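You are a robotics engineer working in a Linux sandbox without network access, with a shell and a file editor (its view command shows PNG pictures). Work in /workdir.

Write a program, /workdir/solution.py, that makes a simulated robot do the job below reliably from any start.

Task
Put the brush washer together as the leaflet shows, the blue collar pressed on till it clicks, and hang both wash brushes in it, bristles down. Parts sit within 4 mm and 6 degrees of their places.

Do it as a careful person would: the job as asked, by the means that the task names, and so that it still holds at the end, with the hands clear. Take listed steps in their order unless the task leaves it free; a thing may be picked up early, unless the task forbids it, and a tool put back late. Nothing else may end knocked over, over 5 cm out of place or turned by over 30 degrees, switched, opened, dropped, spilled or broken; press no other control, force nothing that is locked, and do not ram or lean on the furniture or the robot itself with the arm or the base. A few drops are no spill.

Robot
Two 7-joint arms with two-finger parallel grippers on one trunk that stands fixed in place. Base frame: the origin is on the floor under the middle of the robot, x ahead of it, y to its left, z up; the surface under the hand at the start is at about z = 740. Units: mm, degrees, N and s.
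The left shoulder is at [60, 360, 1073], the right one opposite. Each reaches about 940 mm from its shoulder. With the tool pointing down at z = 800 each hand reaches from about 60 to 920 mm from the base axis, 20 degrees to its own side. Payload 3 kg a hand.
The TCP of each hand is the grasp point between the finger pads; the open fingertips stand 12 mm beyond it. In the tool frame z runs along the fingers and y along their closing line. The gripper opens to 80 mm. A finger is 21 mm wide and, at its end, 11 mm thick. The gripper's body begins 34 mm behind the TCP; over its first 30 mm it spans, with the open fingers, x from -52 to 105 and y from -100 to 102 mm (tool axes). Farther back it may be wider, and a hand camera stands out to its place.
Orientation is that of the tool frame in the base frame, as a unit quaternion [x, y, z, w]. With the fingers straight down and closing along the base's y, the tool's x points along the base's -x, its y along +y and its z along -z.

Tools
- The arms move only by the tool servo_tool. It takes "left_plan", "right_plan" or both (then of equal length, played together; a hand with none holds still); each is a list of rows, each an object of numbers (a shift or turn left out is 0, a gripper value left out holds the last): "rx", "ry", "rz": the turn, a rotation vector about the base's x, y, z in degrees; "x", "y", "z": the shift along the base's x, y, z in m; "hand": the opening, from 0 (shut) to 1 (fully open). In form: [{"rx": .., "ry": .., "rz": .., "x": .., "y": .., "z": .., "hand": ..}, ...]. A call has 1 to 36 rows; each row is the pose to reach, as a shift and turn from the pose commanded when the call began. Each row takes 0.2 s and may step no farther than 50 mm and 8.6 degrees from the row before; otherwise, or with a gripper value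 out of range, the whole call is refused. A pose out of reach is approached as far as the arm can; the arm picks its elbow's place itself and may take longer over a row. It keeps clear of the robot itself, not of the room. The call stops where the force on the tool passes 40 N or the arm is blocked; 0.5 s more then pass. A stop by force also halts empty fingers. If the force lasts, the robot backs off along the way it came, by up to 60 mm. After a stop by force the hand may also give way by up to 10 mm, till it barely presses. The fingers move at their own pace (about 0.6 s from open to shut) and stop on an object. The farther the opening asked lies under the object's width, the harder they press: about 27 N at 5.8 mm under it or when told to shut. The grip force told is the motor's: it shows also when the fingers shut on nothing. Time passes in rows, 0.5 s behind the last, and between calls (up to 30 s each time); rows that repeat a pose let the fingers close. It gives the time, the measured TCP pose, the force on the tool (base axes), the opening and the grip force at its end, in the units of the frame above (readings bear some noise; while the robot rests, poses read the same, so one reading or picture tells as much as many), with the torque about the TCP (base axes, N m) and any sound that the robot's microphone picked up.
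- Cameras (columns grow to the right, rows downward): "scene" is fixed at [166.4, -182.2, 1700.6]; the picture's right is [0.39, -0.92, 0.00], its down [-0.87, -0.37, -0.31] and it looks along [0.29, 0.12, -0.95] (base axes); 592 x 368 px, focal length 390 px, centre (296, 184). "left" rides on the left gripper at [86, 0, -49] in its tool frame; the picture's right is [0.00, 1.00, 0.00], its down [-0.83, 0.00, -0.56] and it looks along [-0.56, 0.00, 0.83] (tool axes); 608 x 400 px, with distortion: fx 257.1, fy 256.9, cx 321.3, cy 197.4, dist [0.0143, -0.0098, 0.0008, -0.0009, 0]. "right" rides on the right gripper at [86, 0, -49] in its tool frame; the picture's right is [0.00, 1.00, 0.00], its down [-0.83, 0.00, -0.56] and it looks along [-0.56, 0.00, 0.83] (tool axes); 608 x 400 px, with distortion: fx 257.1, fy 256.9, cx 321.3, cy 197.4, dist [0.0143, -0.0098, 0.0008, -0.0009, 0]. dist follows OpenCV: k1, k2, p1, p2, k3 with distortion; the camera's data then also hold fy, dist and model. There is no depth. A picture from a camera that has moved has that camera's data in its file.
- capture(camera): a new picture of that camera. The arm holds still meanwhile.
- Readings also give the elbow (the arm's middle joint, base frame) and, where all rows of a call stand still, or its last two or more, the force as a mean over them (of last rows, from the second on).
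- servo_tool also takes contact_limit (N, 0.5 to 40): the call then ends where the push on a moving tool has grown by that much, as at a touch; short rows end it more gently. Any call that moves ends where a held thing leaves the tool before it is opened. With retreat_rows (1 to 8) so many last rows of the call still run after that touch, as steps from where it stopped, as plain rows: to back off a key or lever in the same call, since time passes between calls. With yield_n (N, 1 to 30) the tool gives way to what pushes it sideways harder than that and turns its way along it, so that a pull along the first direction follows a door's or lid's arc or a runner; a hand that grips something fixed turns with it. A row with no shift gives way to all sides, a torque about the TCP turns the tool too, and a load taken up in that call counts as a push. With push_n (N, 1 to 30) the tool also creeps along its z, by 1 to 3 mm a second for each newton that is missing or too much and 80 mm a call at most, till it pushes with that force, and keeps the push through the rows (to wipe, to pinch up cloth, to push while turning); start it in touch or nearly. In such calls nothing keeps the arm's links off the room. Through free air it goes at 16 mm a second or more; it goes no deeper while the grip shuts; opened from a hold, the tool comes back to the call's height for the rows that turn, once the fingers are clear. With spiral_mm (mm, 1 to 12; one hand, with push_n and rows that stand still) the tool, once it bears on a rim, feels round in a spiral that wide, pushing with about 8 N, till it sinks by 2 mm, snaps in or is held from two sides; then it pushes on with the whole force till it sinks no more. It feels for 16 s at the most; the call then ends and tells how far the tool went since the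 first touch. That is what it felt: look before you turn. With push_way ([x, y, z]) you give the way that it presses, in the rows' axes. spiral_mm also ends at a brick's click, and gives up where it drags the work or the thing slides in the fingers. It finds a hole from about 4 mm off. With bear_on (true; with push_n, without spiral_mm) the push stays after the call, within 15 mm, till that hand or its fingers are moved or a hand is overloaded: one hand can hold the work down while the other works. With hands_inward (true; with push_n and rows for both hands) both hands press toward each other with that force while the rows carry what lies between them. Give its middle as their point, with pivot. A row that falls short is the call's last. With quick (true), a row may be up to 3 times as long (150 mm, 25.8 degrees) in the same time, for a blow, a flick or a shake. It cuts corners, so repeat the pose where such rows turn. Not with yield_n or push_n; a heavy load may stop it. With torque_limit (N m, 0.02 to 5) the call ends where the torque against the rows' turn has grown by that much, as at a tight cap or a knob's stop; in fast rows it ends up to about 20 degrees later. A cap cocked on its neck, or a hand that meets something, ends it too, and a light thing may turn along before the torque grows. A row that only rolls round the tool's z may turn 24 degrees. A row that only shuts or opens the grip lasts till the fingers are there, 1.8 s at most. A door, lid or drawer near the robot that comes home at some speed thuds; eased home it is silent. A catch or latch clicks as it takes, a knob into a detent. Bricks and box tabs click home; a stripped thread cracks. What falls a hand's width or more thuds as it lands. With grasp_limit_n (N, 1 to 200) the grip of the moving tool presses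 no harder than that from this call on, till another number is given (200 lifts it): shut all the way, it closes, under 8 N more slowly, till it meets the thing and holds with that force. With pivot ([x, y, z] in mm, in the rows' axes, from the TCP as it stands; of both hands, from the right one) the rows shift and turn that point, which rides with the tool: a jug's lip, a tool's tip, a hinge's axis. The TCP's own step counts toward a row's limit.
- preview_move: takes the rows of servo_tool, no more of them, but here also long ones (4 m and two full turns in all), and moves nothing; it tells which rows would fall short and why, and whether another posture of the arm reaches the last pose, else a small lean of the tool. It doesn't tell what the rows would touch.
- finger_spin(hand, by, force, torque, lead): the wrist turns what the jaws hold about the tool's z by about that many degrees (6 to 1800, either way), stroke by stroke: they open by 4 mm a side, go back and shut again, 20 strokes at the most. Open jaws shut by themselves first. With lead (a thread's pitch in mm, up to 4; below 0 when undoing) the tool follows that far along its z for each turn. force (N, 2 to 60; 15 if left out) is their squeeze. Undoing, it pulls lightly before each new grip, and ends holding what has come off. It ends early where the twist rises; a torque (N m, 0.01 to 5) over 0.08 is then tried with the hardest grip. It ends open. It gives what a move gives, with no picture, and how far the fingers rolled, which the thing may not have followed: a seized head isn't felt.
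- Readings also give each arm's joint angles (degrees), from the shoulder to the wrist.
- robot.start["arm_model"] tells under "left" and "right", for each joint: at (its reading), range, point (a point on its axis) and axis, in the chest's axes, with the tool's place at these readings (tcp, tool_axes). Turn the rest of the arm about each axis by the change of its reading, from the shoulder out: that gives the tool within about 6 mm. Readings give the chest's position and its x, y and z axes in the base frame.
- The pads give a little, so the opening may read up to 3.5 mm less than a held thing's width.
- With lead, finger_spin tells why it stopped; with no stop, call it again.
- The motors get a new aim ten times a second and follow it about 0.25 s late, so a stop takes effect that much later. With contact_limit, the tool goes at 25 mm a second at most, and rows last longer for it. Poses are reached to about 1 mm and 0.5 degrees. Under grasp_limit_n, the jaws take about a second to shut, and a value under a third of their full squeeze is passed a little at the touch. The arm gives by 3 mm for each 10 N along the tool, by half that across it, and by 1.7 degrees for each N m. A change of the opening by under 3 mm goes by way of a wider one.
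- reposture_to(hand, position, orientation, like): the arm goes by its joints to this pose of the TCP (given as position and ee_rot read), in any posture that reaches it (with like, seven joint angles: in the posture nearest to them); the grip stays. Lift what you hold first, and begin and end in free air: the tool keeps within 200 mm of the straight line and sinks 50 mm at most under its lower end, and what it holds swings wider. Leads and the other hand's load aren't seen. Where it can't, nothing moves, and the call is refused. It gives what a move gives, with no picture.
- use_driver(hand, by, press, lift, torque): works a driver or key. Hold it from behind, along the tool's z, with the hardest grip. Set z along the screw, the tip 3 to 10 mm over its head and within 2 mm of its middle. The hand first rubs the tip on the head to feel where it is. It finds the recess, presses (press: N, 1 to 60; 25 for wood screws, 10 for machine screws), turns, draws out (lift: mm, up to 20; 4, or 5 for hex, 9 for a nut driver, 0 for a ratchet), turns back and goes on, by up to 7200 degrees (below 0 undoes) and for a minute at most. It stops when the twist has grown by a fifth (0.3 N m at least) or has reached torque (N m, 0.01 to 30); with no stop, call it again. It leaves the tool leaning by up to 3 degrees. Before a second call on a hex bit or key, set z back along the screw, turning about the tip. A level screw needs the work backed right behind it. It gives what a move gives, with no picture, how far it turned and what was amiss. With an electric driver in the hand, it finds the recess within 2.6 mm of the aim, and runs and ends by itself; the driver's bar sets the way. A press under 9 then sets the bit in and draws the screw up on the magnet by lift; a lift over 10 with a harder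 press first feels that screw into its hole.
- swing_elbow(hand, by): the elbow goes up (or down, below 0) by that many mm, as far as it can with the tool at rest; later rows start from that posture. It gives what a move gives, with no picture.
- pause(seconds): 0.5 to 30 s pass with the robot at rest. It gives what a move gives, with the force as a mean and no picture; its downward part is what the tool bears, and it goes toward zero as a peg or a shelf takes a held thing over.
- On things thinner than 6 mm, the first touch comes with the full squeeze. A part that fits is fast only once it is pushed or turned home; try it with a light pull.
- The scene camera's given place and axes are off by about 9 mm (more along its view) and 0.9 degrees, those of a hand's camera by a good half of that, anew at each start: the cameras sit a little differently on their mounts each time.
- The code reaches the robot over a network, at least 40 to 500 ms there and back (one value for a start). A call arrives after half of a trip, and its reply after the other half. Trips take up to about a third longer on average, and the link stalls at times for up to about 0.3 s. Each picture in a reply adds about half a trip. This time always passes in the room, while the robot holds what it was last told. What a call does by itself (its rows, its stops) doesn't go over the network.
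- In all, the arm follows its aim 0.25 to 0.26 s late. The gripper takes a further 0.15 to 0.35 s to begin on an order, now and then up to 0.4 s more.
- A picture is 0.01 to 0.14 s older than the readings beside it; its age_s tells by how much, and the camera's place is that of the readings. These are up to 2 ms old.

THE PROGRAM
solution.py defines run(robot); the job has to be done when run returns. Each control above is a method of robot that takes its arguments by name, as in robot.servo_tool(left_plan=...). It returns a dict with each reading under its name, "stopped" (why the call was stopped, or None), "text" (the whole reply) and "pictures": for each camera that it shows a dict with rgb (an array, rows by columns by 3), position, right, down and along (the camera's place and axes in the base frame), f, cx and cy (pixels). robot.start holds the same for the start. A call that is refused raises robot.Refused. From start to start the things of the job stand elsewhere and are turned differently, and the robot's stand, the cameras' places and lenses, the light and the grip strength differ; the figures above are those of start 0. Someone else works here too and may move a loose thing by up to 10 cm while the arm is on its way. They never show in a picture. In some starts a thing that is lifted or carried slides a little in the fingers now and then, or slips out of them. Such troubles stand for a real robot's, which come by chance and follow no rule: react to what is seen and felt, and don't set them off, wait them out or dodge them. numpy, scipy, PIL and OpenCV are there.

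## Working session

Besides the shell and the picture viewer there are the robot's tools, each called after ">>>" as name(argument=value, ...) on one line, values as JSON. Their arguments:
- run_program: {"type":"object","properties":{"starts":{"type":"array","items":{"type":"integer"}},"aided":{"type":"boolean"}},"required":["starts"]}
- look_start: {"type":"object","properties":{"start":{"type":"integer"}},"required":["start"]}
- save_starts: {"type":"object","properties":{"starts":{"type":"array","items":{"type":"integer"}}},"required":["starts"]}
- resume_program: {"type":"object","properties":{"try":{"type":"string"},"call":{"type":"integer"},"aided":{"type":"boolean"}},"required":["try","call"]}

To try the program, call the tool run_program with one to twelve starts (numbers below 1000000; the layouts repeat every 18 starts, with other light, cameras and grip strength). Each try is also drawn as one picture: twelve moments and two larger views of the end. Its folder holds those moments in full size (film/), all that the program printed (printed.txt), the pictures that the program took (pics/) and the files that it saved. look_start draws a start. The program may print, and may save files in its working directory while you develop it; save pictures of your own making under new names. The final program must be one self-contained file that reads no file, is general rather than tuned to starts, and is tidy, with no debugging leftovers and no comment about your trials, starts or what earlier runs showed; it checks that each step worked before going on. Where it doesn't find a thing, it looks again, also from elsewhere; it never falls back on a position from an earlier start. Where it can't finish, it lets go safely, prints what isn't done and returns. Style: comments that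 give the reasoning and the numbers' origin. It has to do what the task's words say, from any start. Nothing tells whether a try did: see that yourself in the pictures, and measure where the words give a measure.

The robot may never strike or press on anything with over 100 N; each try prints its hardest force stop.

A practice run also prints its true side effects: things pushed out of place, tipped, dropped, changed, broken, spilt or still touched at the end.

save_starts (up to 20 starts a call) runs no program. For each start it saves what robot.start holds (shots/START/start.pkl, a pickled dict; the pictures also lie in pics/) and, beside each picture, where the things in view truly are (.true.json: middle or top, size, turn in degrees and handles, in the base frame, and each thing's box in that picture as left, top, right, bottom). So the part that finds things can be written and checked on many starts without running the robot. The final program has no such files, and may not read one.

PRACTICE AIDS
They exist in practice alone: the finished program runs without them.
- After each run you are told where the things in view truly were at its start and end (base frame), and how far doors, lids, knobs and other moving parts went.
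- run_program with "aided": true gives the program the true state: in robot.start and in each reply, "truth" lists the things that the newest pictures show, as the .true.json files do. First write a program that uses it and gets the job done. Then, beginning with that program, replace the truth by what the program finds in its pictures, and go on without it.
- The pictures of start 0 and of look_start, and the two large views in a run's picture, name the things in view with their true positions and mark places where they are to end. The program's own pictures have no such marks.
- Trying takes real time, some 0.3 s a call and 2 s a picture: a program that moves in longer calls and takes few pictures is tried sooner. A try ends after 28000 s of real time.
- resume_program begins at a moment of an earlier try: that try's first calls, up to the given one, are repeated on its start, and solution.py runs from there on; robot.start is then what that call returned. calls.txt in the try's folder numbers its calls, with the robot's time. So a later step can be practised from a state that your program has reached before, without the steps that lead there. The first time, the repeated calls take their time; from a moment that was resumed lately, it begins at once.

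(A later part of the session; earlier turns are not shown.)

```bash
cd /workdir; cat src/d_find.py src/e_chain.py
```

```text
# ------------------------------------------------------------ finding a thing

# Hue and least saturation of the painted parts. The wood is duller than the yellow brush in any light.
PAINT = {'collar': (215, 0.45), 'hanger': (3, 0.4), 'yellow': (49, 0.58), 'green': (135, 0.35)}

# How each thing may lie, likeliest first: its turn about its x and y axes, and the bearings worth trying.
ROUND, ANY = [0], np.arange(0, 360, 10)
LIES = {
    'board': [(0, 0, np.arange(-15, 15.1, 1.5))],
    'leaflet': [(0, 0, np.arange(-24, 24.1, 1.5))],
    'pot': [(0, 0, np.arange(0, 360, 6))],
    'sieve': [(0, 0, ROUND), (0, 16, ANY[::3]), (0, 36, ANY[::2]), (0, 115, ANY)],
    'collar': [(0, 0, ROUND), (0, 12, ANY[::3]), (180, 0, ROUND), (0, 28, ANY[::3]), (180, 20, ANY[::3])],
    'post': [(0, 90, np.arange(0, 180, 3)), (0, 83, np.arange(0, 360, 3))],
    'hanger': [(0, 0, ANY), (0, 10, ANY), (0, -10, ANY), (20, 0, ANY), (-20, 0, ANY), (90, 0, ANY), (-90, 0, ANY),
               (180, 9, ANY)],
    'yellow': [(0, 90, np.arange(0, 360, 3))],
    'green': [(0, 90, np.arange(0, 360, 3))],
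}


def paint(view, name):
    """How much each pixel has the part's colour, from 0 to 1."""
    hue, saturation, value = cv2.split(cv2.cvtColor(view.smooth / 255, cv2.COLOR_RGB2HSV))
    off = np.abs((hue - PAINT[name][0] + 180) % 360 - 180)
    wide = 12 if name in ('yellow', 'hanger') else 30       # the brown ferrules lie between these two
    return (np.clip((wide - off) / 5 + 1, 0, 1) * np.clip((saturation - PAINT[name][1]) / 0.12 + 0.5, 0, 1)
            * np.clip(value / 0.05 - 1, 0, 1))


def painted_points(name):
    """Points well inside the painted bulk of a part."""
    if name == 'collar':
        return np.array(circle(0, 0, 9, 39, 16))
    if name == 'hanger':
        return np.array([(x, y, 6) for x in (-85, -64, -58, -30, -20, -10, 0) for y in (-5, 5)] + [(0, 0, 19)] * 2, float)
    return np.outer(np.arange(66, 175, 8), Z)


def colouring(thing, views, others):
    """How much of the part's colour the pictures show where it should be."""
    if thing.name not in PAINT:
        return 1.0
    P, seen = apply(thing.T, painted_points(thing.name)), []
    for view in views:
        pixels, C = view.project(P)
        keep = view.shows(pixels, C) & ~hidden(P, view.T[:3, 3], [o for o in others if o.name != thing.name])
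        if keep.any():
            seen += list(view.sample(pixels[keep][None], paint(view, thing.name))[0])
    return float(np.sum(seen) / (len(seen) + 1))


def belief(thing, views, others):
    """How well edges and colour bear out a pose. True poses score about 0.6 or more, false ones under 0.4."""
    if thing.name == 'post':        # any straight rim resembles its sides, so it has to show its ends too
        local, agree = agreement(thing, views, others)
        ends = agree[at_post_end(local)]
        return float(agree.sum() / (len(agree) + 8) * min(1.0, (ends.sum() + 1) / (len(ends) + 2) / 0.4))
    return support(thing, views, others) * min(1.0, colouring(thing, views, others) / 0.5)


def at_post_end(local):
    return np.abs(local[:, 2] - POST_LENGTH / 2) > POST_LENGTH / 2 - 1


class Chart:
    """The pictures laid out as maps of level planes. What truly lies in a plane falls on the same spot of its
    map from every camera. A map has 8 layers for edges of 8 directions, and one for the part's colour."""

    CELL = 2.5

    def __init__(self, name, views, known, area):
        self.views, self.maps = views, {}
        # The maps reach beyond the area as far as the thing may stick out of it.
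        self.border = int(np.linalg.norm(SKIN[name] - MIDDLE[name], axis=1).max() / self.CELL) + 4
        self.corner = np.array(area[0], float)
        self.size = tuple(((area[1] - self.corner) / self.CELL).astype(int))
        self.colours = [paint(view, name) if name in PAINT else np.ones(view.open.shape, np.float32) for view in views]
        self.free = [view.open.copy() for view in views]
        for view, free in zip(views, self.free):
            for thing in known:
                pixels, C = view.project(apply(thing.T, SKIN[thing.name]))
                if thing.name not in (name, 'board') and (C[:, 2] > 25).sum() > 2:
                    cv2.fillConvexPoly(free, cv2.convexHull(pixels[C[:, 2] > 25].round().astype(np.int32)), 0)
                elif (thing.name, name) == ('board', 'post'):       # its rim would outshine the grey post
                    rim = np.vstack([Line(BOARD_RIM - depth * Z, step=2).points for depth in (0, 5, BOARD_THICK)])
                    pixels, C = view.project(apply(thing.T, rim))
                    for u, v in pixels[view.shows(pixels, C, 0)]:
                        cv2.circle(free, (round(u), round(v)), 2, 0, -1)

    def level(self, z):
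        z = 3 * round(z / 3)
        if z not in self.maps:
            size = tuple(n + 2 * self.border for n in self.size)
            grid = (np.indices(size).reshape(2, -1).T - self.border) * self.CELL + self.corner
            P = np.column_stack([grid, np.full(len(grid), z)])
            total, weights = np.zeros((9, *size), np.float32), np.full(size, 0.05, np.float32)
            for view, free, colour in zip(self.views, self.free, self.colours):
                pixels, C = view.project(P)
                # A view counts by its pixels to the mm, which fall off with distance and slant.
                sharp = view.f[0] * abs(view.T[2, 3] - z) / (C * C).sum(1) * (C[:, 2] > 0.55 * np.linalg.norm(C, axis=1))
                u, v = pixels.T.reshape(2, *size).astype(np.float32)
                weight = cv2.erode(cv2.remap(free, u, v, cv2.INTER_NEAREST), None) * np.minimum(
                    sharp, 0.6).reshape(size).astype(np.float32)
                image = cv2.remap(view.smooth, u, v, cv2.INTER_LINEAR)
                dx, dy = cv2.Sobel(image, -1, 0, 1) / 4, cv2.Sobel(image, -1, 1, 0) / 4
                # Doubled angles, as an edge and its reverse are the same edge.
                cos2, sin2 = (dx * dx - dy * dy).sum(2), 2 * (dx * dy).sum(2)
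                power = np.hypot(cos2, sin2) + 1e-6
                strength = 1 - np.exp(-np.sqrt(power) / 30)
                for k in range(8):
                    match = np.maximum(0, -(cos2 * math.cos(k * np.pi / 4) + sin2 * math.sin(k * np.pi / 4)) / power)
                    total[k] += weight * strength * match ** 2
                total[8] += weight * cv2.remap(colour, u, v, cv2.INTER_LINEAR)
                weights += weight
            total /= weights
            # Hatching of all directions at once, as in print or clutter, is no sign of any one edge.
            total[:8] -= 0.5 * total[:8].mean(0)
            self.maps[z] = total
        return self.maps[z]

    def mean(self, points, layers):
        """The mean of the maps under these points, for each place that their origin could have."""
        total = np.zeros(self.size, np.float32)
        for point, layer in zip(points, layers):
            i, j = np.round(point[:2] / self.CELL).astype(int) + self.border
            total += self.level(point[2])[layer, i:i + self.size[0], j:j + self.size[1]]
        return total / len(points)

    def scan(self, name, lie, floors, count):
        """The likeliest poses of a thing that lies in this way on one of the floors."""
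        found = []
        for floor in floors:
            T = turn(Y, lie[1]) @ turn(X, lie[0])
            middle = apply(T, MIDDLE[name])
            low = 0 if name in ('board', 'leaflet') else apply(T, SKIN[name])[:, 2].min()
            thing = Thing(name, shift(-middle[0], -middle[1], floor - low) @ T)
            local, tangent = thing.edges(4000 * Z)
            P, along = apply(thing.T, local), tangent @ T[:3, :3].T
            keep = np.flatnonzero(~hidden(P, 4000 * Z, [thing]) & (np.abs(along[:, 2]) < 0.9) & (P[:, 2] < floor + 100))
            groups = [keep[np.linspace(0, len(keep) - 1, min(len(keep), 70)).astype(int)]]
            if name == 'post':
                groups.append(keep[at_post_end(local[keep])])
            for yaw in lie[2]:
                spin, score = turn(Z, yaw), 1.0
                layers = np.round((np.degrees(np.arctan2(along[:, 1], along[:, 0])) + yaw) / 22.5).astype(int) % 8
                for group in groups:
                    score = score * np.maximum(0, self.mean(apply(spin, P[group]), layers[group]))
                if name in PAINT:
                    inside = apply(spin @ thing.T, painted_points(name))
                    score *= self.mean(inside, [8] * len(inside))
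                for _ in range(3):
                    i, j = np.unravel_index(score.argmax(), self.size)
                    place = np.array([i, j]) * self.CELL + self.corner
                    found.append((score[i, j], place, yaw, shift(*place, 0) @ spin @ thing.T))
                    score[max(i - 8, 0):i + 9, max(j - 8, 0):j + 9] = 0
        best = []
        for score, place, yaw, T in sorted(found, key=lambda row: -row[0]):
            if score > 0.003 and all(norm(place - p) > 15 or abs((yaw - a + 180) % 360 - 180) > 35 for p, a, _ in best):
                best.append((place, yaw, T))
                if len(best) == count:
                    break
        return [T for _, _, T in best]


def lying(name, T):
    """A thing that rests about so: it may be elsewhere on the bench, but hardly higher, and only small things tip."""
    rise, tip = (2, 0.05) if name in ('board', 'leaflet', 'pot') else (5, 8)
    if name == 'post' and abs(T[2, 2]) < 0.9:       # on one of its faces
        T = frame(T[:3, 2], Z, T[:3, 3])
    return Thing(name, T, (12, 12, rise, tip, tip, 10), shift(apply(T, MIDDLE[name])))


def refine(thing, views, others, reaches=(6, 4, 3, 2, 1.5, 1.5)):
    """Fits one thing with the cameras held fast, and tells how well it is borne out."""
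    fit([thing], views, others, reaches, cameras=0)
    return belief(thing, views, others)


def polish(thing, views, others, trials, enough):
    """Fits a thing, and unless it is then well borne out, fits it again from each trial pose and keeps the best."""
    score = refine(thing, views, others)
    for trial in trials:
        if score > enough:
            break
        before, thing.T = thing.T, trial
        borne = refine(thing, views, others, (8, 6, 4, 3, 2, 1.5))
        thing.T, score = (thing.T, borne) if borne > score + 0.01 else (before, score)
    return score


def jostled(thing, axes, steps):
    """The thing's pose shifted and turned by each of the steps, either way, in the frame `axes`."""
    return [nudged(axes, sign * np.array(step, float)) @ inv(axes) @ thing.T for step in steps for sign in (1, -1)]


def find(name, views, known, area, floors, enough=0.62, count=3):
    """The best pose for a thing in an area (its least and greatest x and y), and how well it is borne out."""
    chart, best, score = Chart(name, views[-6:], known, area), None, 0.0
    if name in PAINT:       # only where its colour is strongest is worth a close search
        colour = cv2.GaussianBlur(chart.level(floors[0] + 12)[8], (0, 0), 8)
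        spots = (np.argwhere(colour >= 0.7 * colour.max()) - chart.border) * chart.CELL + chart.corner
        if colour.max() < 0.02:
            return None, 0.0
        chart = Chart(name, views[-6:], known, (spots.min(0) - 35, spots.max(0) + 35))
    for lie in LIES[name]:
        for T in chart.scan(name, lie, floors, count):
            thing = lying(name, T)
            borne = refine(thing, views, known)
            if borne > score:
                best, score = thing, borne
        if best and name in ORDER:
            best = lying(name, best.T)
            trials = jostled(best, shift(best.middle), [(0, 0, 0, 7, 0, 0), (0, 0, 0, 0, 7, 0), (*(5 * best.T[:3, 2]), 0, 0, 0)])
            score = polish(best, views, known, [lying(name, T).T for T in trials], 0.72)
        if score > enough:
            break
    return best, score


def calibrate(pot, board, views):
    """Fits the cameras' mounts, with pot and board as the target. Returns how well the worst view bears the pot out."""
    for view in views:
        # The stated place may be too far off for the fit to catch, so the pot is first sought in each view alone.
        seen, _ = find('pot', [view], [], (pot.middle[:2] - 45, pot.middle[:2] + 45), [board.T[2, 3]], count=2)
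        if seen is not None and angle(seen.T[:3, 0], pot.T[:3, 0]) < 10:
            view.noise.T = inv(view.stated @ view.mount.T) @ pot.T @ inv(seen.T) @ view.T
    fit([pot], views, reaches=(3, 3, 2), cameras=2)
    fit([board], views, [pot], reaches=(16, 10, 6, 4), cameras=0)
    fit([pot, board], views, reaches=(4, 3, 2, 1.5, 1.5), cameras=2)
    return min(support(pot, [view]) for view in views if len(view.outline(pot, [])[0]) > 60)


# ------------------------------------------------------------------ the arms

DOWN = frame(-Z, -X)        # fingers straight down, camera toward the robot
MOUNT = frame((-0.5623, 0, 0.8269), Y, (86, 0, -48.7))      # the hand camera in the tool frame, as stated


def hand_balls(gap):
    """The hand as balls (x, y, z, radius) in the tool frame, from the stated sizes and its pictures."""
    balls = []
    for side in (1, -1):
        for z, out, thick, wide in ((9, 3, 3, 7.5), (3, 3, 3, 7.5), (-4, 3, 3, 7.5), (9, 9, 3, 7.5), (3, 9.5, 3, 7.5),
                                    (-4, 10, 3, 7.5), (-11, 10, 4, 6.5), (-19, 15, 5, 5.5), (-28, 20, 6, 4.5)):
            balls += [(x, side * (gap / 2 + out), z, thick) for x in (-wide, 0, wide)]
    # Its body is a block 64 wide and 204 long that begins 34 behind the TCP; small balls fill out its edges.
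    balls += [(0, y, z, 32) for y in np.linspace(-72, 72, 7) for z in (-65, -97)]
    balls += [(x, y, -42, 11) for x in (-24, 24) for y in np.linspace(-95, 95, 15)]
    balls += [(x, y, z, 11) for y in (-95, 95) for x, z in [(-8, -42), (8, -42)] + list(
        itertools.product((-24, 24), (-56, -70, -86, -102, -118)))]
    balls += [(x, y, z, 5) for x in (-47, -36) for y in (-11, 0, 11) for z in (-41, -55, -68)]     # the box at its back
    balls += [(89, y, -53, 17) for y in (-4, 4)] + [(x, 0, -52 - 0.47 * (95 - x), 8) for x in (35, 50, 65)]  # the camera
    balls += [(0, 0, -135, 48), (45, -45, -132, 28), (0, 0, -195, 55), (0, 0, -250, 55)]
    return np.array(balls, float)


class Chain:
    """One arm's joints, from robot.start['arm_model']."""

    EASY = np.array([5, -10, 0, 130, 0, 60, -45.0])         # a posture with the elbow up, as the arms start
    SPAN = np.array([70, 90, 45, 90, 130, 130, 350.0])      # how readily each joint may leave it

    def __init__(self, model, chest):
        self.zero = np.array(model['at'], float)
        self.low, self.high = np.array(model['range'], float).T
        self.points = apply(chest, model['point'])
        self.axes = unit(np.array(model['axis']) @ chest[:3, :3].T)
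        x, _, z = np.array(model['tool_axes'], float)
        self.tool = chest @ frame(z, x, model['tcp'])

    def forward(self, q):
        """For rows of joint angles: the tool's poses, and the joints' places and axes."""
        q = np.radians(np.atleast_2d(q) - self.zero)
        T, places, axes = np.tile(np.eye(4), (len(q), 1, 1)), [], []
        for i in range(7):
            places.append(T[:, :3, :3] @ self.points[i] + T[:, :3, 3])
            axes.append(T[:, :3, :3] @ self.axes[i])
            K = np.cross(np.eye(3), self.axes[i])
            R = np.eye(3) + np.sin(q[:, i, None, None]) * K + (1 - np.cos(q[:, i, None, None])) * (K @ K)
            joint = np.tile(np.eye(4), (len(q), 1, 1))
            joint[:, :3, :3], joint[:, :3, 3] = R, self.points[i] - R @ self.points[i]
            T = T @ joint
        return T @ self.tool, np.stack(places, 1), np.stack(axes, 1)

    def balls(self, q):
        """The arm's links between shoulder and wrist as balls, for each row of joint angles."""
        _, at, axes = self.forward(q)
        bend = at[:, 3] + 82 * unit(np.cross(axes[:, 3], axes[:, 4])) * np.sign(
            ((at[:, 4] - at[:, 3]) * np.cross(axes[:, 3], axes[:, 4])).sum(1, keepdims=True))
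        centres = [at[:, 1] + s * (at[:, 2] - at[:, 1]) for s in (0, 0.35, 0.7)] + [at[:, 3]]
        centres += [bend + s * (at[:, 4] - bend) for s in (0.25, 0.45, 0.65, 0.85, 1)]
        radii = np.broadcast_to(np.array([100, 80, 80, 100, 75, 70, 75, 80, 75.0])[:, None], (len(at), 9, 1))
        return np.concatenate([np.stack(centres, 1), radii], 2)

    def strain(self, q):
        """How awkward postures are, and its slope: far from the easy one, or near a joint's end."""
        under, over = np.maximum(self.low + 30 - q, 0) / 18, np.maximum(q - self.high + 30, 0) / 18
        away = (q - self.EASY) / self.SPAN
        return (away ** 2 + under ** 2 + over ** 2).sum(-1), 2 * away / self.SPAN + (over - under) / 9

    def solve(self, goals, seeds, relax=True):
        """Joint angles for each goal pose, starting from its seed, and their cost (inf if out of reach)."""
        goals, q = np.asarray(goals), np.array(seeds, float)
        for step in range(60 if relax else 12):
            T, at, axes = self.forward(q)
            # Turns are weighed by a lever of 300 mm so that they compare with shifts.
            J = np.concatenate([np.cross(axes, T[:, None, :3, 3] - at) / 300, axes], 2).transpose(0, 2, 1)
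            miss = np.hstack([(goals[:, :3, 3] - T[:, :3, 3]) / 300, Rotation.from_matrix(
                goals[:, :3, :3] @ T[:, :3, :3].transpose(0, 2, 1)).as_rotvec()])
            JJ = J @ J.transpose(0, 2, 1)
            back = J.transpose(0, 2, 1) @ np.linalg.inv(JJ + 1e-3 * np.eye(6))
            dq = np.degrees(back @ miss[..., None])[..., 0]
            if relax and step < 52:
                dq -= 150 * ((np.eye(7) - back @ J) @ self.strain(q)[1][..., None])[..., 0]
            dq /= np.maximum(1, np.abs(dq).max(1, keepdims=True) / 20)
            q = np.clip(q + dq, self.low + 6, self.high - 6)
        # Near a singular posture small corrections of the tool would take large joint moves.
        cost = self.strain(q)[0] + (0.15 / np.sqrt(np.linalg.eigvalsh(JJ)[:, 0] + 1e-9)) ** 2
        return q, np.where(np.linalg.norm(miss, axis=1) < 0.004, cost, np.inf)

    def postures(self, goals, near=None):
        """The best posture for each goal and its cost; one far from `near` costs a little more."""
        seeds = [self.EASY + (0, 0, 0, 0, a, 0, b) for a in (-50, 50) for b in (-110, 0, 110)]
        seeds += [] if near is None else [near]
        q, cost = self.solve(np.repeat(goals, len(seeds), 0), np.tile(seeds, (len(goals), 1)))
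        if near is not None:
            cost += np.linalg.norm(q - near, axis=1) / 400
        q, cost = q.reshape(len(goals), -1, 7), cost.reshape(len(goals), -1)
        return q[np.arange(len(goals)), cost.argmin(1)], cost.min(1)


def between(A, B, share):
    """The pose so far along the straight way from A to B."""
    R = Rotation.from_rotvec(share * rotvec(B @ inv(A)), degrees=True).as_matrix() @ A[:3, :3]
    return pose(R, A[:3, 3] + share * (B[:3, 3] - A[:3, 3]))


def apart(A, B):
    return norm(A[:3, 3] - B[:3, 3]), norm(rotvec(A @ inv(B)))


def paced(way, step, swing=7.5):
    """Poses along a way, at most `step` mm and `swing` degrees apart, easing in and out."""
    lengths = [max(d / step, a / swing, 1e-6) for d, a in (apart(A, B) for A, B in zip(way, way[1:]))]
    marks = np.r_[0, np.cumsum(lengths)]
    count = int(np.ceil(marks[-1])) + (2 if marks[-1] > 0.3 else 0)
    speed = np.minimum(1, np.minimum(np.arange(count) + 1, count - np.arange(count)) / 3 + 0.17)
    index = np.interp(np.cumsum(speed) / speed.sum() * marks[-1], marks, np.arange(len(way)))
    return [between(way[min(int(i), len(way) - 2)], way[min(int(i), len(way) - 2) + 1], i - min(int(i), len(way) - 2))
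            for i in index]
```

```bash
cd /workdir; cat src/f_room.py src/g_plan.py
```

```text
# ------------------------------------------------------------------ the room

TABLE = 740.0       # stated with the task
APART = 60.0        # the robot halts an arm whose hand comes within about 50 mm of the other one

# What is fixed to the board, and what stands round the bench, in the board's frame.
FIXTURES = [Box(lo, hi, step=1000) for lo, hi in (
    ((-165, -240, -BOARD_THICK), (165, 240, 0)),
    ((95, -38, 0), (125, -30, 8)), ((95, 40, 0), (125, 48, 8)),                 # the post's rests
    *(((x - 4, y - 10, 0), (x + 4, y + 10, 14)) for x in (-11.5, -113.5) for y in (-131, -196)),    # the brushes'
    ((300, -2000, 520), (2000, 2000, 2000)),        # a shelf
    ((530, -2000, 0), (2000, 2000, 2000)),          # the wall behind
    ((-2000, 680, 0), (2000, 2000, 2000)))]         # the wall on the left
SHEET = Box((0, -212, 0), (150, 212, 308), step=1000)       # the leaflet with its prop, in a frame that leans with it


_DBG = False # DEV
class Setback(Exception):
    """Something did not go as expected; the step has to be begun anew."""


class NoWay(Setback):
    """An arm cannot get where it should."""


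class Room:
    """Where the things are believed to be."""

    def __init__(self):
        self.things = {}
        self.doubted = set()        # things that have to be sought anew

    def parts(self, but=()):
        return [thing for name, thing in self.things.items() if name not in ('board', 'leaflet', *but)]

    def clearance(self, balls, skip=()):
        """The narrowest gap between each set of balls and the room, up to 60 mm, leaving out the things named."""
        P, radius = balls[..., :3].reshape(-1, 3), balls[..., 3].ravel()
        gap = np.minimum(60, P[:, 2] - radius - TABLE)
        obstacles = [(thing.T, BOUNDS[thing.name], thing.solids) for thing in self.parts(skip)]
        if 'board' in self.things:
            obstacles += [(self.things['board'].T, box, [box]) for box in FIXTURES]
        if 'leaflet' in self.things:
            obstacles.append((self.things['leaflet'].T @ turn(Y, 30), SHEET, [SHEET]))
        for T, bounds, solids in obstacles:
            local = apply(inv(T), P)
            near = np.flatnonzero(np.maximum(bounds.lo - local, local - bounds.hi).max(1) - radius < gap)
            for solid in solids if len(near) else ():
                gap[near] = np.minimum(gap[near], solid.distance(local[near]) - radius[near])
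        return gap.reshape(balls.shape[:-1]).min(-1)


def carried(balls, poses):
    """The balls as they lie in each of the poses."""
    poses = np.asarray(poses)
    P = balls[:, :3] @ poses[:, :3, :3].transpose(0, 2, 1) + poses[:, None, :3, 3]
    return np.concatenate([P, np.broadcast_to(balls[:, 3:], (*P.shape[:2], 1))], 2)


def part_balls(name, T):
    return np.column_stack([apply(T, SKIN[name]), np.ones(len(SKIN[name]))])


def part_clearance(sets, thing):
    """The narrowest gap between each set of balls and one thing."""
    P = apply(inv(thing.T), sets[..., :3].reshape(-1, 3))
    gaps = BOUNDS[thing.name].distance(P)
    near = gaps < sets[..., 3].ravel() + 10
    gaps[near] = np.minimum.reduce([solid.distance(P[near]) for solid in thing.solids])
    return (gaps.reshape(sets.shape[:-1]) - sets[..., 3]).min(-1)


def spacing(sets, balls):
    """The narrowest gap between each set of balls and one other set."""
    gaps = cdist(sets[..., :3].reshape(-1, 3), balls[:, :3]) - balls[:, 3]
    return (gaps.min(1).reshape(sets.shape[:-1]) - sets[..., 3]).min(-1)


# ------------------------------------------------------------ moving one arm

class Arm:
    def __init__(self, robot, hand, room):
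        self.robot, self.hand, self.room = robot, hand, room
        chest = pose(np.array(robot.start['chest axes']).T, robot.start['chest position'])
        self.chain = Chain(robot.start['arm_model'][hand], chest)
        self.mount = Unknown(np.eye(4), (5, 5, 5, 0.7, 0.7, 0.7))       # the stated doubt of the camera's place
        self.side = 1 if hand == 'left' else -1
        self.rest = shift((320, 440, 1090) if hand == 'left' else (290, -560, 1090)) @ DOWN     # high, beside the board
        self.other = None
        # The part in the fingers: its name, its pose in the tool frame and its thickness there.
        self.load, self.hold, self.width = None, None, None
        self.heard = []
        self.read(robot.start)

    def read(self, reply):
        def value(key):
            return np.array(reply[f'{self.hand}_{key}'], float)

        self.T = pose(Rotation.from_quat(value('ee_rot')).as_matrix(), value('position'))
        self.q, self.gap = value('joint angles'), float(value('finger_gap'))
        self.force = value('mean force' if f'{self.hand}_mean force' in reply else 'force') # DEV
        self.torque = value('torque') # DEV
        self.squeeze, self.reply = float(value('grasp_force')), reply
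        self.heard += re.findall(r'\w+', str(reply.get('heard', '')))
        if reply.get('heard'): print('      heard', reply['heard']) # DEV

    def play(self, poses, opening=None, **options):
        """Moves the tool through the poses and tells why it stopped, if it did."""
        poses, start, stopped = list(poses), self.T, None
        while poses and not stopped:
            rows = []
            # A row's turn is a rotation vector, so one call must stay short of half a turn.
            while poses and len(rows) < 36 and apart(poses[0], start)[1] < 165:
                last = poses.pop(0)
                step = np.r_[(last[:3, 3] - start[:3, 3]) / 1000, rotvec(last @ inv(start))]
                rows.append(dict(zip(('x', 'y', 'z', 'rx', 'ry', 'rz'), step.tolist())))
                if opening is not None:
                    rows[-1]['hand'] = opening / 80
            self.read(self.robot.servo_tool(**{f'{self.hand}_plan': rows}, **options))
            start, stopped = last, self.reply['stopped']
            self.check_load()
        return stopped

    def check_load(self):
        if self.load and THINNEST < self.gap < self.width - 5:      # the fingers may still be closing
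            stopped = self.reply['stopped']
            self.read(dict(self.robot.pause(seconds=1), stopped=stopped))
        if self.load and self.gap < THINNEST:
            print('      lost:', self.reply['stopped'], self.gap, self.T[:3, 3], _extra(self)) # DEV
            name, self.load = self.load, None
            self.room.things[name].T = self.T @ self.hold       # where it was last, to be sought from
            self.room.doubted.add(name)
            raise Setback(f'the {name} has slipped out of the fingers')

    def line(self, T, step=25, **options):
        """Goes straight to a pose. Two rows at rest let the arm catch up with its aim."""
        for _ in range(2):
            stopped = self.play(paced([self.T, T], step) + [T, T], **options)
            if stopped or max(apart(self.T, T)) < 4:
                return stopped
            print('      short', apart(self.T, T), _extra(self)) # DEV
        raise Setback(f'the {self.hand} arm fell short')

    def press(self, force, travel):
        """Pushes down with up to this force, a mm a row. The arm itself gives by up to 0.3 mm a newton."""
        self.play([shift(0, 0, -far) @ self.T for far in range(1, round(travel + 0.3 * force) + 4)], contact_limit=force)

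    def grip(self, opening):
        self.play([self.T] * 4, opening)

    def look(self):
        arms = (self, self.other)
        picture = self.robot.capture(camera=self.hand)['pictures'][self.hand]
        return View(picture, self.hand, self.mount, {a.hand: a.T for a in arms}, {a.hand: a.gap for a in arms})

    def tool_balls(self):
        balls = hand_balls(self.gap)
        return np.vstack([balls, part_balls(self.load, self.hold)]) if self.load else balls

    def body(self, q):
        return np.concatenate([carried(self.tool_balls(), self.chain.forward(q)[0]), self.chain.balls(q)], 1)

    def clearance(self, q):
        """For each posture the narrowest gap to the room, to the other arm and to this arm's own foot."""
        body = self.body(q)
        feet = np.array([(60, y, z, 105.0) for y in (-360, 360) for z in (780, 880, 980)])
        return np.minimum.reduce([self.room.clearance(body, skip=[self.load]), spacing(body[:, :-9], feet),
                                  spacing(body, self.other.body(self.other.q)[0]) - (APART - 22)])

    def route(self, goal):
        """Postures that lead to the goal in the clear, or None. Tries the joints' straight way, then
        ways by higher or nearer stops, shortest first."""
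        seeds = np.linspace(self.q, goal, 3)
        tools = self.chain.forward(seeds)[0]
        tools[1, :3, 3] = (tools[0, :3, 3] + tools[2, :3, 3]) / 2
        lifts = [(0, 0, 50), (0, 0, 120), (0, 120 * self.side, 100), (0, 0, 220), (-90, 0, 60), (-90, 0, 170), (70, 0, 150),
                 (0, 250 * self.side, 180)]
        stops, cost = self.chain.solve([shift(lift) @ T for T in tools for lift in lifts],
                                       np.repeat(seeds, len(lifts), 0), relax=False)
        stops = np.vstack([self.q, goal, self.chain.postures([self.rest])[0], stops])
        room_left = self.clearance(stops)
        first, middle, last = ([i for i in range(3 + k * len(lifts), 3 + (k + 1) * len(lifts))
                                if np.isfinite(cost[i - 3]) and room_left[i] > 15] for k in range(3))
        ways = [[]] + [[a] for a in [2] + first + middle + last] + [[a, b] for a in first for b in last]
        ways += [[a, m, b] for a in first[:3] for m in middle + [2] for b in last[:3]]

        def span(a, b):     # the joints near the shoulder move the hand the most
            return norm((stops[a] - stops[b]) * (3, 3, 2, 2, 1, 1, 1))

        @functools.cache
        def leg(a, b):
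            q = np.linspace(stops[a], stops[b], 3 + int(span(a, b) / 7))
            # 25 mm is kept on the way, but where an end is tighter the margin may grow from there.
            far = cdist(self.chain.forward(q)[0][:, :3, 3], tools[::2, :3, 3])
            return q if (self.clearance(q) > np.minimum(25, (room_left[:2] - 3 + 0.1 * far).min(1))).all() else None

        ways = [list(zip([0, *way], [*way, 1])) for way in ways]
        for way in sorted(ways, key=lambda way: sum(span(*ends) for ends in way)):
            if all(leg(*ends) is not None for ends in way):
                return np.vstack([leg(*ends) for ends in way])
        return None

    def repose(self, q, T):
        """Goes to the pose T by the joints, into the posture q."""
        try:
            self.read(self.robot.reposture_to(hand=self.hand, position=T[:3, 3].tolist(), like=q.tolist(),
                                              orientation=Rotation.from_matrix(T[:3, :3]).as_quat().tolist()))
        except self.robot.Refused:
            return
        self.check_load()

    def follow(self, way, T, opening=None):
        """Leads the tool where these postures would, ending in the pose T, and tells whether it got there."""
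        poses = [self.T, *self.chain.forward(way[1:-1])[0], T]
        stopped = self.play(paced(poses, 32 if self.load else 45) + [T], opening)
        if np.abs(self.q - way[-1]).max() > 25 or stopped: print('      follow', self.hand, self.q.round(), way[-1].round(), apart(self.T, T), stopped) # DEV
        if stopped and 'force' in stopped:
            raise Setback(f'the {self.hand} arm met something on its way')
        # The robot picks its own posture, which may drift off the planned one and toward a joint's end.
        strayed = np.abs(self.q - way[-1]).max() > 25 or max(apart(self.T, T)) > 6
        if strayed and self.clearance(np.linspace(self.q, way[-1], 12)).min() > 15:
            self.repose(way[-1], T)
        return max(apart(self.T, T)) < 8

    def rate(self, ways):
        """For each way (poses to go through in straight lines) the posture to begin in, and the worst cost on it."""
        first, cost = self.chain.postures(ways[:, 0], self.q)
        q = first
        for k in range(ways.shape[1]):
            if k:
                before, (q, strain) = q, self.chain.solve(ways[:, k], q, relax=False)
                cost = np.maximum(cost, np.where(np.abs(q - before).max(1) < 60, strain, np.inf))
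            cost[self.room.clearance(self.chain.balls(q), skip=[self.load]) < 5] = np.inf
        return first, cost

    def go(self, goals, cost=0.0, margin=20, opening=None):
        """Travels to the best of the poses that can be reached in the clear, and tells which that was.
        A goal may also be a way to be taken next; the arm then goes to its first pose."""
        ways = np.array(goals).reshape(len(goals), -1, 4, 4)
        cost = np.zeros(len(ways)) + cost
        cost[self.room.clearance(carried(self.tool_balls(), ways[:, 0]), skip=[self.load]) < margin] = np.inf
        order = np.argsort(cost)[:np.isfinite(cost).sum()]
        for batch in (order[i:i + 30] for i in range(0, len(order), 30)):
            q, strain = self.rate(ways[batch])
            total = np.where(self.clearance(q) < margin, np.inf, cost[batch] + strain)
            if _DBG: print('go batch', self.hand, len(order), np.isfinite(strain).sum(), np.isfinite(total).sum()) # DEV
            for i in np.argsort(total)[:min(4, np.isfinite(total).sum())]:
                way = self.route(q[i])
                if _DBG: print('go', self.hand, batch[i], '%.1f' % total[i], q[i], 'route' if way is not None else None, self.clearance(np.array([self.q, q[i]]))) # DEV
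                if way is not None and self.follow(way, ways[batch[i], 0], opening):
                    return batch[i]
        raise NoWay(f'the {self.hand} arm has no clear way')

    def park(self):
        if apart(self.T, self.rest)[0] > 20:
            self.go([self.rest])


def viewpoint(target, toward, dip, distance, roll=0):
    """The tool's pose for its camera to look at a point, along the bearing `toward` and down by `dip`."""
    sight = heading(toward) * np.cos(np.radians(dip)) - Z * np.sin(np.radians(dip))
    return frame(sight, heading(toward + 90), target - distance * sight) @ turn(Z, roll) @ inv(MOUNT)


# ------------------------------------------------- choosing grips and places

# depth: how far a part goes down from first meeting the washer; press: the force (N) that seats it, if its
# own weight doesn't; fall: how far it may be left to slide down by itself where the hand doesn't fit lower.
Handling = namedtuple('Handling', 'depth press fall')
HANDLING = {'sieve': Handling(POT_RIM - POT_FLOOR, 0, 14), 'collar': Handling(8, 28, 0),
            'post': Handling(SOCKET_TOP - SOCKET_FLOOR, 12, 0), 'hanger': Handling(CAP_DEPTH, 25, 0),
            'yellow': Handling(SHOULDER, 0, 8), 'green': Handling(SHOULDER, 0, 8)}
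LEEWAY = 1.5        # the least gap that is planned for: the arm lands within about 1 mm
END_FOR_END = shift(0, 0, POST_LENGTH) @ turn(Y, 180)

# tool: the tool's pose in the part's frame; width: the part's thickness there; flaw: how far it is from the ideal.
Grip = namedtuple('Grip', 'tool width flaw')


def opening_for(width):
    """The fingers' gap to come at a part: 8 mm to spare on either side."""
    return min(80.0, width + 16 + 5 * (width > 50))


def grips(name):
    """The ways to hold a part. The fingers close across its axis, at the height z, and `lean` off that axis;
    on a lying part they are drawn `back` to keep their tips off the bench."""
    if name == 'sieve':     # by the knob
        rows = [(spin, lean, 77, 0, 12.6, abs(lean) / 20)
                for spin in range(0, 360, 30) for lean in (0, 20, -20, 45, -45, 60, -60)]
    elif name == 'collar':  # by the neck, the tips just over the flange
        rows = [(spin, lean, 25 + abs(lean) / 6, 0, 59, abs(lean) / 4) for spin in range(0, 360, 20) for lean in (0, 12, -12)]
    elif name == 'hanger':  # by the cap, so that the push goes straight down the post
        rows = [(spin, lean, z, back, 18.4, abs(lean) / 20 + (z - 25) / 2 + back / 3 + 0.3 * (spin % 180 > 0))
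                for spin in (0, 90, 180, 270) for lean in (0, 15, -15, 30, -30, 75, -75) for z in (25, 27, 29)
                for back in ((0, 4) if abs(lean) > 45 else (0,))]
    else:
        # These lie flat and must end upright. Gripped at a slant, the hand points downward at both ends of the trip.
        # A brush is best held by its thick part; the lower holds only serve to shift it.
        holds = ([(z, 10, (z - 86) / 50) for z in (86, 100, 112, 120)] if name == 'post' else
                 [(121, 14, 0), (126, 14, 0.1), (111, 14, 1), (177, 6.6, 4), (82, 8.6, 2), (38, 7.8, 4)])
        rows = [(spin + roll, side * lean, z, back, width, flaw + abs(lean - 57) / 14 + abs(roll) / 5 + back / 4)
                for spin in (0, 90, 180, 270) for roll in ((0,) if name == 'post' else (0, 10, -10))
                for side in (1, -1) for lean in (50, 57, 61, 66, 75, 85, 105) for z, width, flaw in holds
                for back in (3.5, 5, 7, 9, 11)]
    return [Grip(turn(Z, spin) @ shift(np.sign(lean) * back, 0, z) @ turn(Y, lean) @ DOWN, width, flaw)
            for spin, lean, z, back, width, flaw in rows]


def seat(name, things, like):
    """Where a part belongs in the washer. Of the turns that its symmetry allows, the one nearest to `like` is taken."""
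    pot = things['pot'].T
    if name in ('sieve', 'collar'):
        return frame(Z, like[:3, 0], apply(pot, (0, 0, POT_FLOOR if name == 'sieve' else COLLAR_SEAT)))
    if name == 'post':
        return pot @ shift(SOCKET_X, 0, SOCKET_FLOOR) @ turn(Z, 90 * round(bearing((inv(pot) @ like)[:3, 0]) / 90))
    if name == 'hanger':
        post = things['post'].T
        return post @ turn(Z, 90 * round(bearing((inv(post) @ pot)[:3, 0]) / 90)) @ shift(0, 0, POST_LENGTH - CAP_DEPTH)
    return frame(Z, like[:3, 0], apply(things['hanger'].T, (HOLE_X[name], 0, BAR_THICK)) - SHOULDER * Z)


def seats(name, things):
    step = {'hanger': 360, 'post': 90, 'sieve': 30, 'collar': 30}.get(name, 20)
    return np.array([seat(name, things, things['pot'].T @ turn(Z, spin)) for spin in range(0, 360, step)])


def withdrawn(tools, far):
    """The tools drawn back along their fingers."""
    return tools @ shift(0, 0, -far)


def landings(room, name, hold, width, places, depth, fall):
    """For a part held so: the tool's way from above each place down into it and out again, and a cost for how
    tight that is (inf if the hand doesn't fit)."""
    balls = hand_balls(min(80, width + 12))
    ways, cost = np.tile(np.eye(4), (len(places), 3, 1, 1)), np.full(len(places), np.inf)
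    for short in np.unique([0, fall / 2, fall]):
        tools = shift(0, 0, short) @ places @ inv(hold)
        gap = np.minimum.reduce([room.clearance(carried(balls, poses), skip=[name])
                                 for poses in (shift(0, 0, depth / 2) @ tools, tools, withdrawn(tools, 45))])
        new = np.where(gap > LEEWAY, 4 / np.maximum(gap, 1) + short / 4, np.inf)
        better = new < cost
        ways[better] = np.stack([shift(0, 0, depth + 40 - short) @ tools, tools, withdrawn(tools, 45)], 1)[better]
        cost[better] = new[better]
    return ways, cost


def stand_offs(room, name, tool, width):
    """The distances from which the open hand can come straight at a grip."""
    far = np.array([0, 15, 32, 50, 70, 95, 125, 160])
    gap = room.clearance(carried(hand_balls(opening_for(width)), [withdrawn(tool, d) for d in far]), skip=[name])
    return list(far[(np.minimum.accumulate(gap) > LEEWAY) & (gap > 13) & (far >= 50)])


def open_grips(room, thing, shunned=()):
    """The grips that the hand has room for on a part as it lies, best first: (cost, the part's pose, grip).
    The post may be taken by either end, hence its pose."""
    name, options = thing.name, []
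    for lie in [thing.T] + [thing.T @ END_FOR_END] * (name == 'post'):
        downward = [grip for grip in grips(name) if (lie @ grip.tool)[2, 2] < -0.5]
        for width in {grip.width for grip in downward}:
            some = [grip for grip in downward if grip.width == width]
            tools = lie @ np.array([grip.tool for grip in some])
            gap = room.clearance(carried(hand_balls(opening_for(width)), tools), skip=[name])
            # Only the pads may touch the part itself.
            gap[part_clearance(carried(hand_balls(width + 5), tools), Thing(name, lie)) < 0.8] = 0
            options += [(grip.flaw + 3 / room_left + 2 * sum(max(apart(tool, T)) < 8 for T in shunned), lie, grip)
                        for grip, tool, room_left in zip(some, tools, gap) if room_left > LEEWAY]
    # Grips that differ only by a few mm are alike to the arm, so just the best of each kind is kept.
    kinds, tools = [], np.empty((0, 4, 4))
    for option in sorted(options, key=lambda option: option[0]):
        tool = option[1] @ option[2].tool
        if len(kinds) < 48 and (np.abs(tools - tool)[:, :3] > (0.1, 0.1, 0.1, 8)).any((1, 2)).all():
            lifted = carried(hand_balls(option[2].width), [shift(0, 0, up) @ tool for up in range(0, 61, 12)])
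            if room.clearance(lifted, skip=[name]).min() > LEEWAY and stand_offs(room, name, tool, option[2].width):
                kinds, tools = kinds + [option], np.concatenate([tools, [tool]])
    return kinds


def plan_pick(room, arms, thing, places, depth, fall, shunned=()):
    """The best arm and grip to take a part to one of the places: (cost, arm, the part's pose, grip), or None."""
    kinds, best = open_grips(room, thing, shunned), None
    landed = {}
    for arm in arms if kinds else ():
        tools = np.array([lie @ grip.tool for _, lie, grip in kinds])
        cost = arm.rate(np.stack([withdrawn(tools, 70), tools, shift(0, 0, 60) @ tools], 1))[1] + [k[0] for k in kinds]
        tried = 0
        for i in np.argsort(cost)[:np.isfinite(cost).sum()]:
            if best and (cost[i] >= best[0] or tried > 3):
                break
            _, lie, grip = kinds[i]
            if i not in landed:
                landed[i] = landings(room, thing.name, inv(grip.tool), grip.width, places, depth, fall)
            ways, tight = landed[i]
            fits = np.isfinite(tight)
            if fits.any():
                tried += 1
                total = cost[i] + (tight[fits] + arm.rate(ways[fits])[1]).min()
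                if total < (best[0] if best else np.inf):
                    best = total, arm, lie, grip
    if best: print('   plan', thing.name, best[1].hand, 'cost %.1f' % best[0], 'grip at', best[3].tool[:3, 3], 'along', best[3].tool[:3, 2], 'x', best[3].tool[:3, 0]) # DEV
    return best


def free_spots(room, thing, tool=None):
    """Poses in which a part could be laid down on the board, where there is the most room round it."""
    name, board = thing.name, room.things['board'].T
    others = np.vstack([apply(other.T, SKIN[other.name]) for other in room.parts([name])])
    spots = apply(board, [(x, y, 0) for x in range(-90, 91, 30) for y in range(-180, 181, 30)])
    spots = spots[np.argsort(-np.minimum(cdist(spots[:, :2], others[:, :2]).min(1), 170) + np.abs(spots[:, 1]) / 20)]
    if name in ('sieve', 'collar', 'hanger'):
        attitudes = [np.eye(4)] + [turn(X, 90), turn(X, -90)] * (name == 'hanger')
    else:       # level, with the side up that the hand is on
        up = Z if abs(thing.T[2, 2]) < 0.5 or tool is None else -tool[:3, 2]
        attitudes = [turn(Y, -90) @ turn(Z, -90 * round(bearing(up @ thing.T[:3, :3]) / 90) if name == 'post'
                                         else -bearing(up @ thing.T[:3, :3]))]
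    poses = []
    for attitude in attitudes:
        middle, low = apply(attitude, MIDDLE[name]), apply(attitude, SKIN[name])[:, 2].min()
        laid = np.array([shift(spot) @ turn(Z, yaw) @ shift(-middle[0], -middle[1], -low) @ attitude
                         for spot in spots[:30] for yaw in range(0, 360, 45)])
        # Lifted off the board, it must have room to the sides as well.
        raised = carried(part_balls(name, np.eye(4)), shift(0, 0, 14) @ laid)
        poses += list(laid[room.clearance(raised, skip=[name]) > 12][:16])
    return np.array(poses)


def watch_poses(target, points, blockers, across):
    """Poses from which a camera sees the points round a target, and their costs. A good one is near, not blocked
    by any of the balls, and looks across the working hand's own line of sight."""
    poses, costs = [], []
    for toward in range(-180, 180, 15):
        for dip in (22, 33, 45):
            for distance in (210, 250, 300, 370):
                eye = (viewpoint(target, toward, dip, distance) @ MOUNT)[:3, 3]
                rays = unit(points - eye)
                along = np.clip((blockers[:, :3] - eye) @ rays.T, 0, np.linalg.norm(points - eye, axis=1))
                off = np.linalg.norm(eye + along[..., None] * rays - blockers[:, None, :3], axis=2) - blockers[:, 3:]
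                cost = (8 * (off.min(0) < 1).mean() + 3 * (heading(toward) @ across) ** 2
                        + (distance - 210) / 70 + (dip - 22) / 25)
                for roll in (0, 40, -40):
                    poses.append(viewpoint(target, toward, dip, distance, roll))
                    costs.append(cost + abs(roll) / 80)
    return poses, np.array(costs)
```

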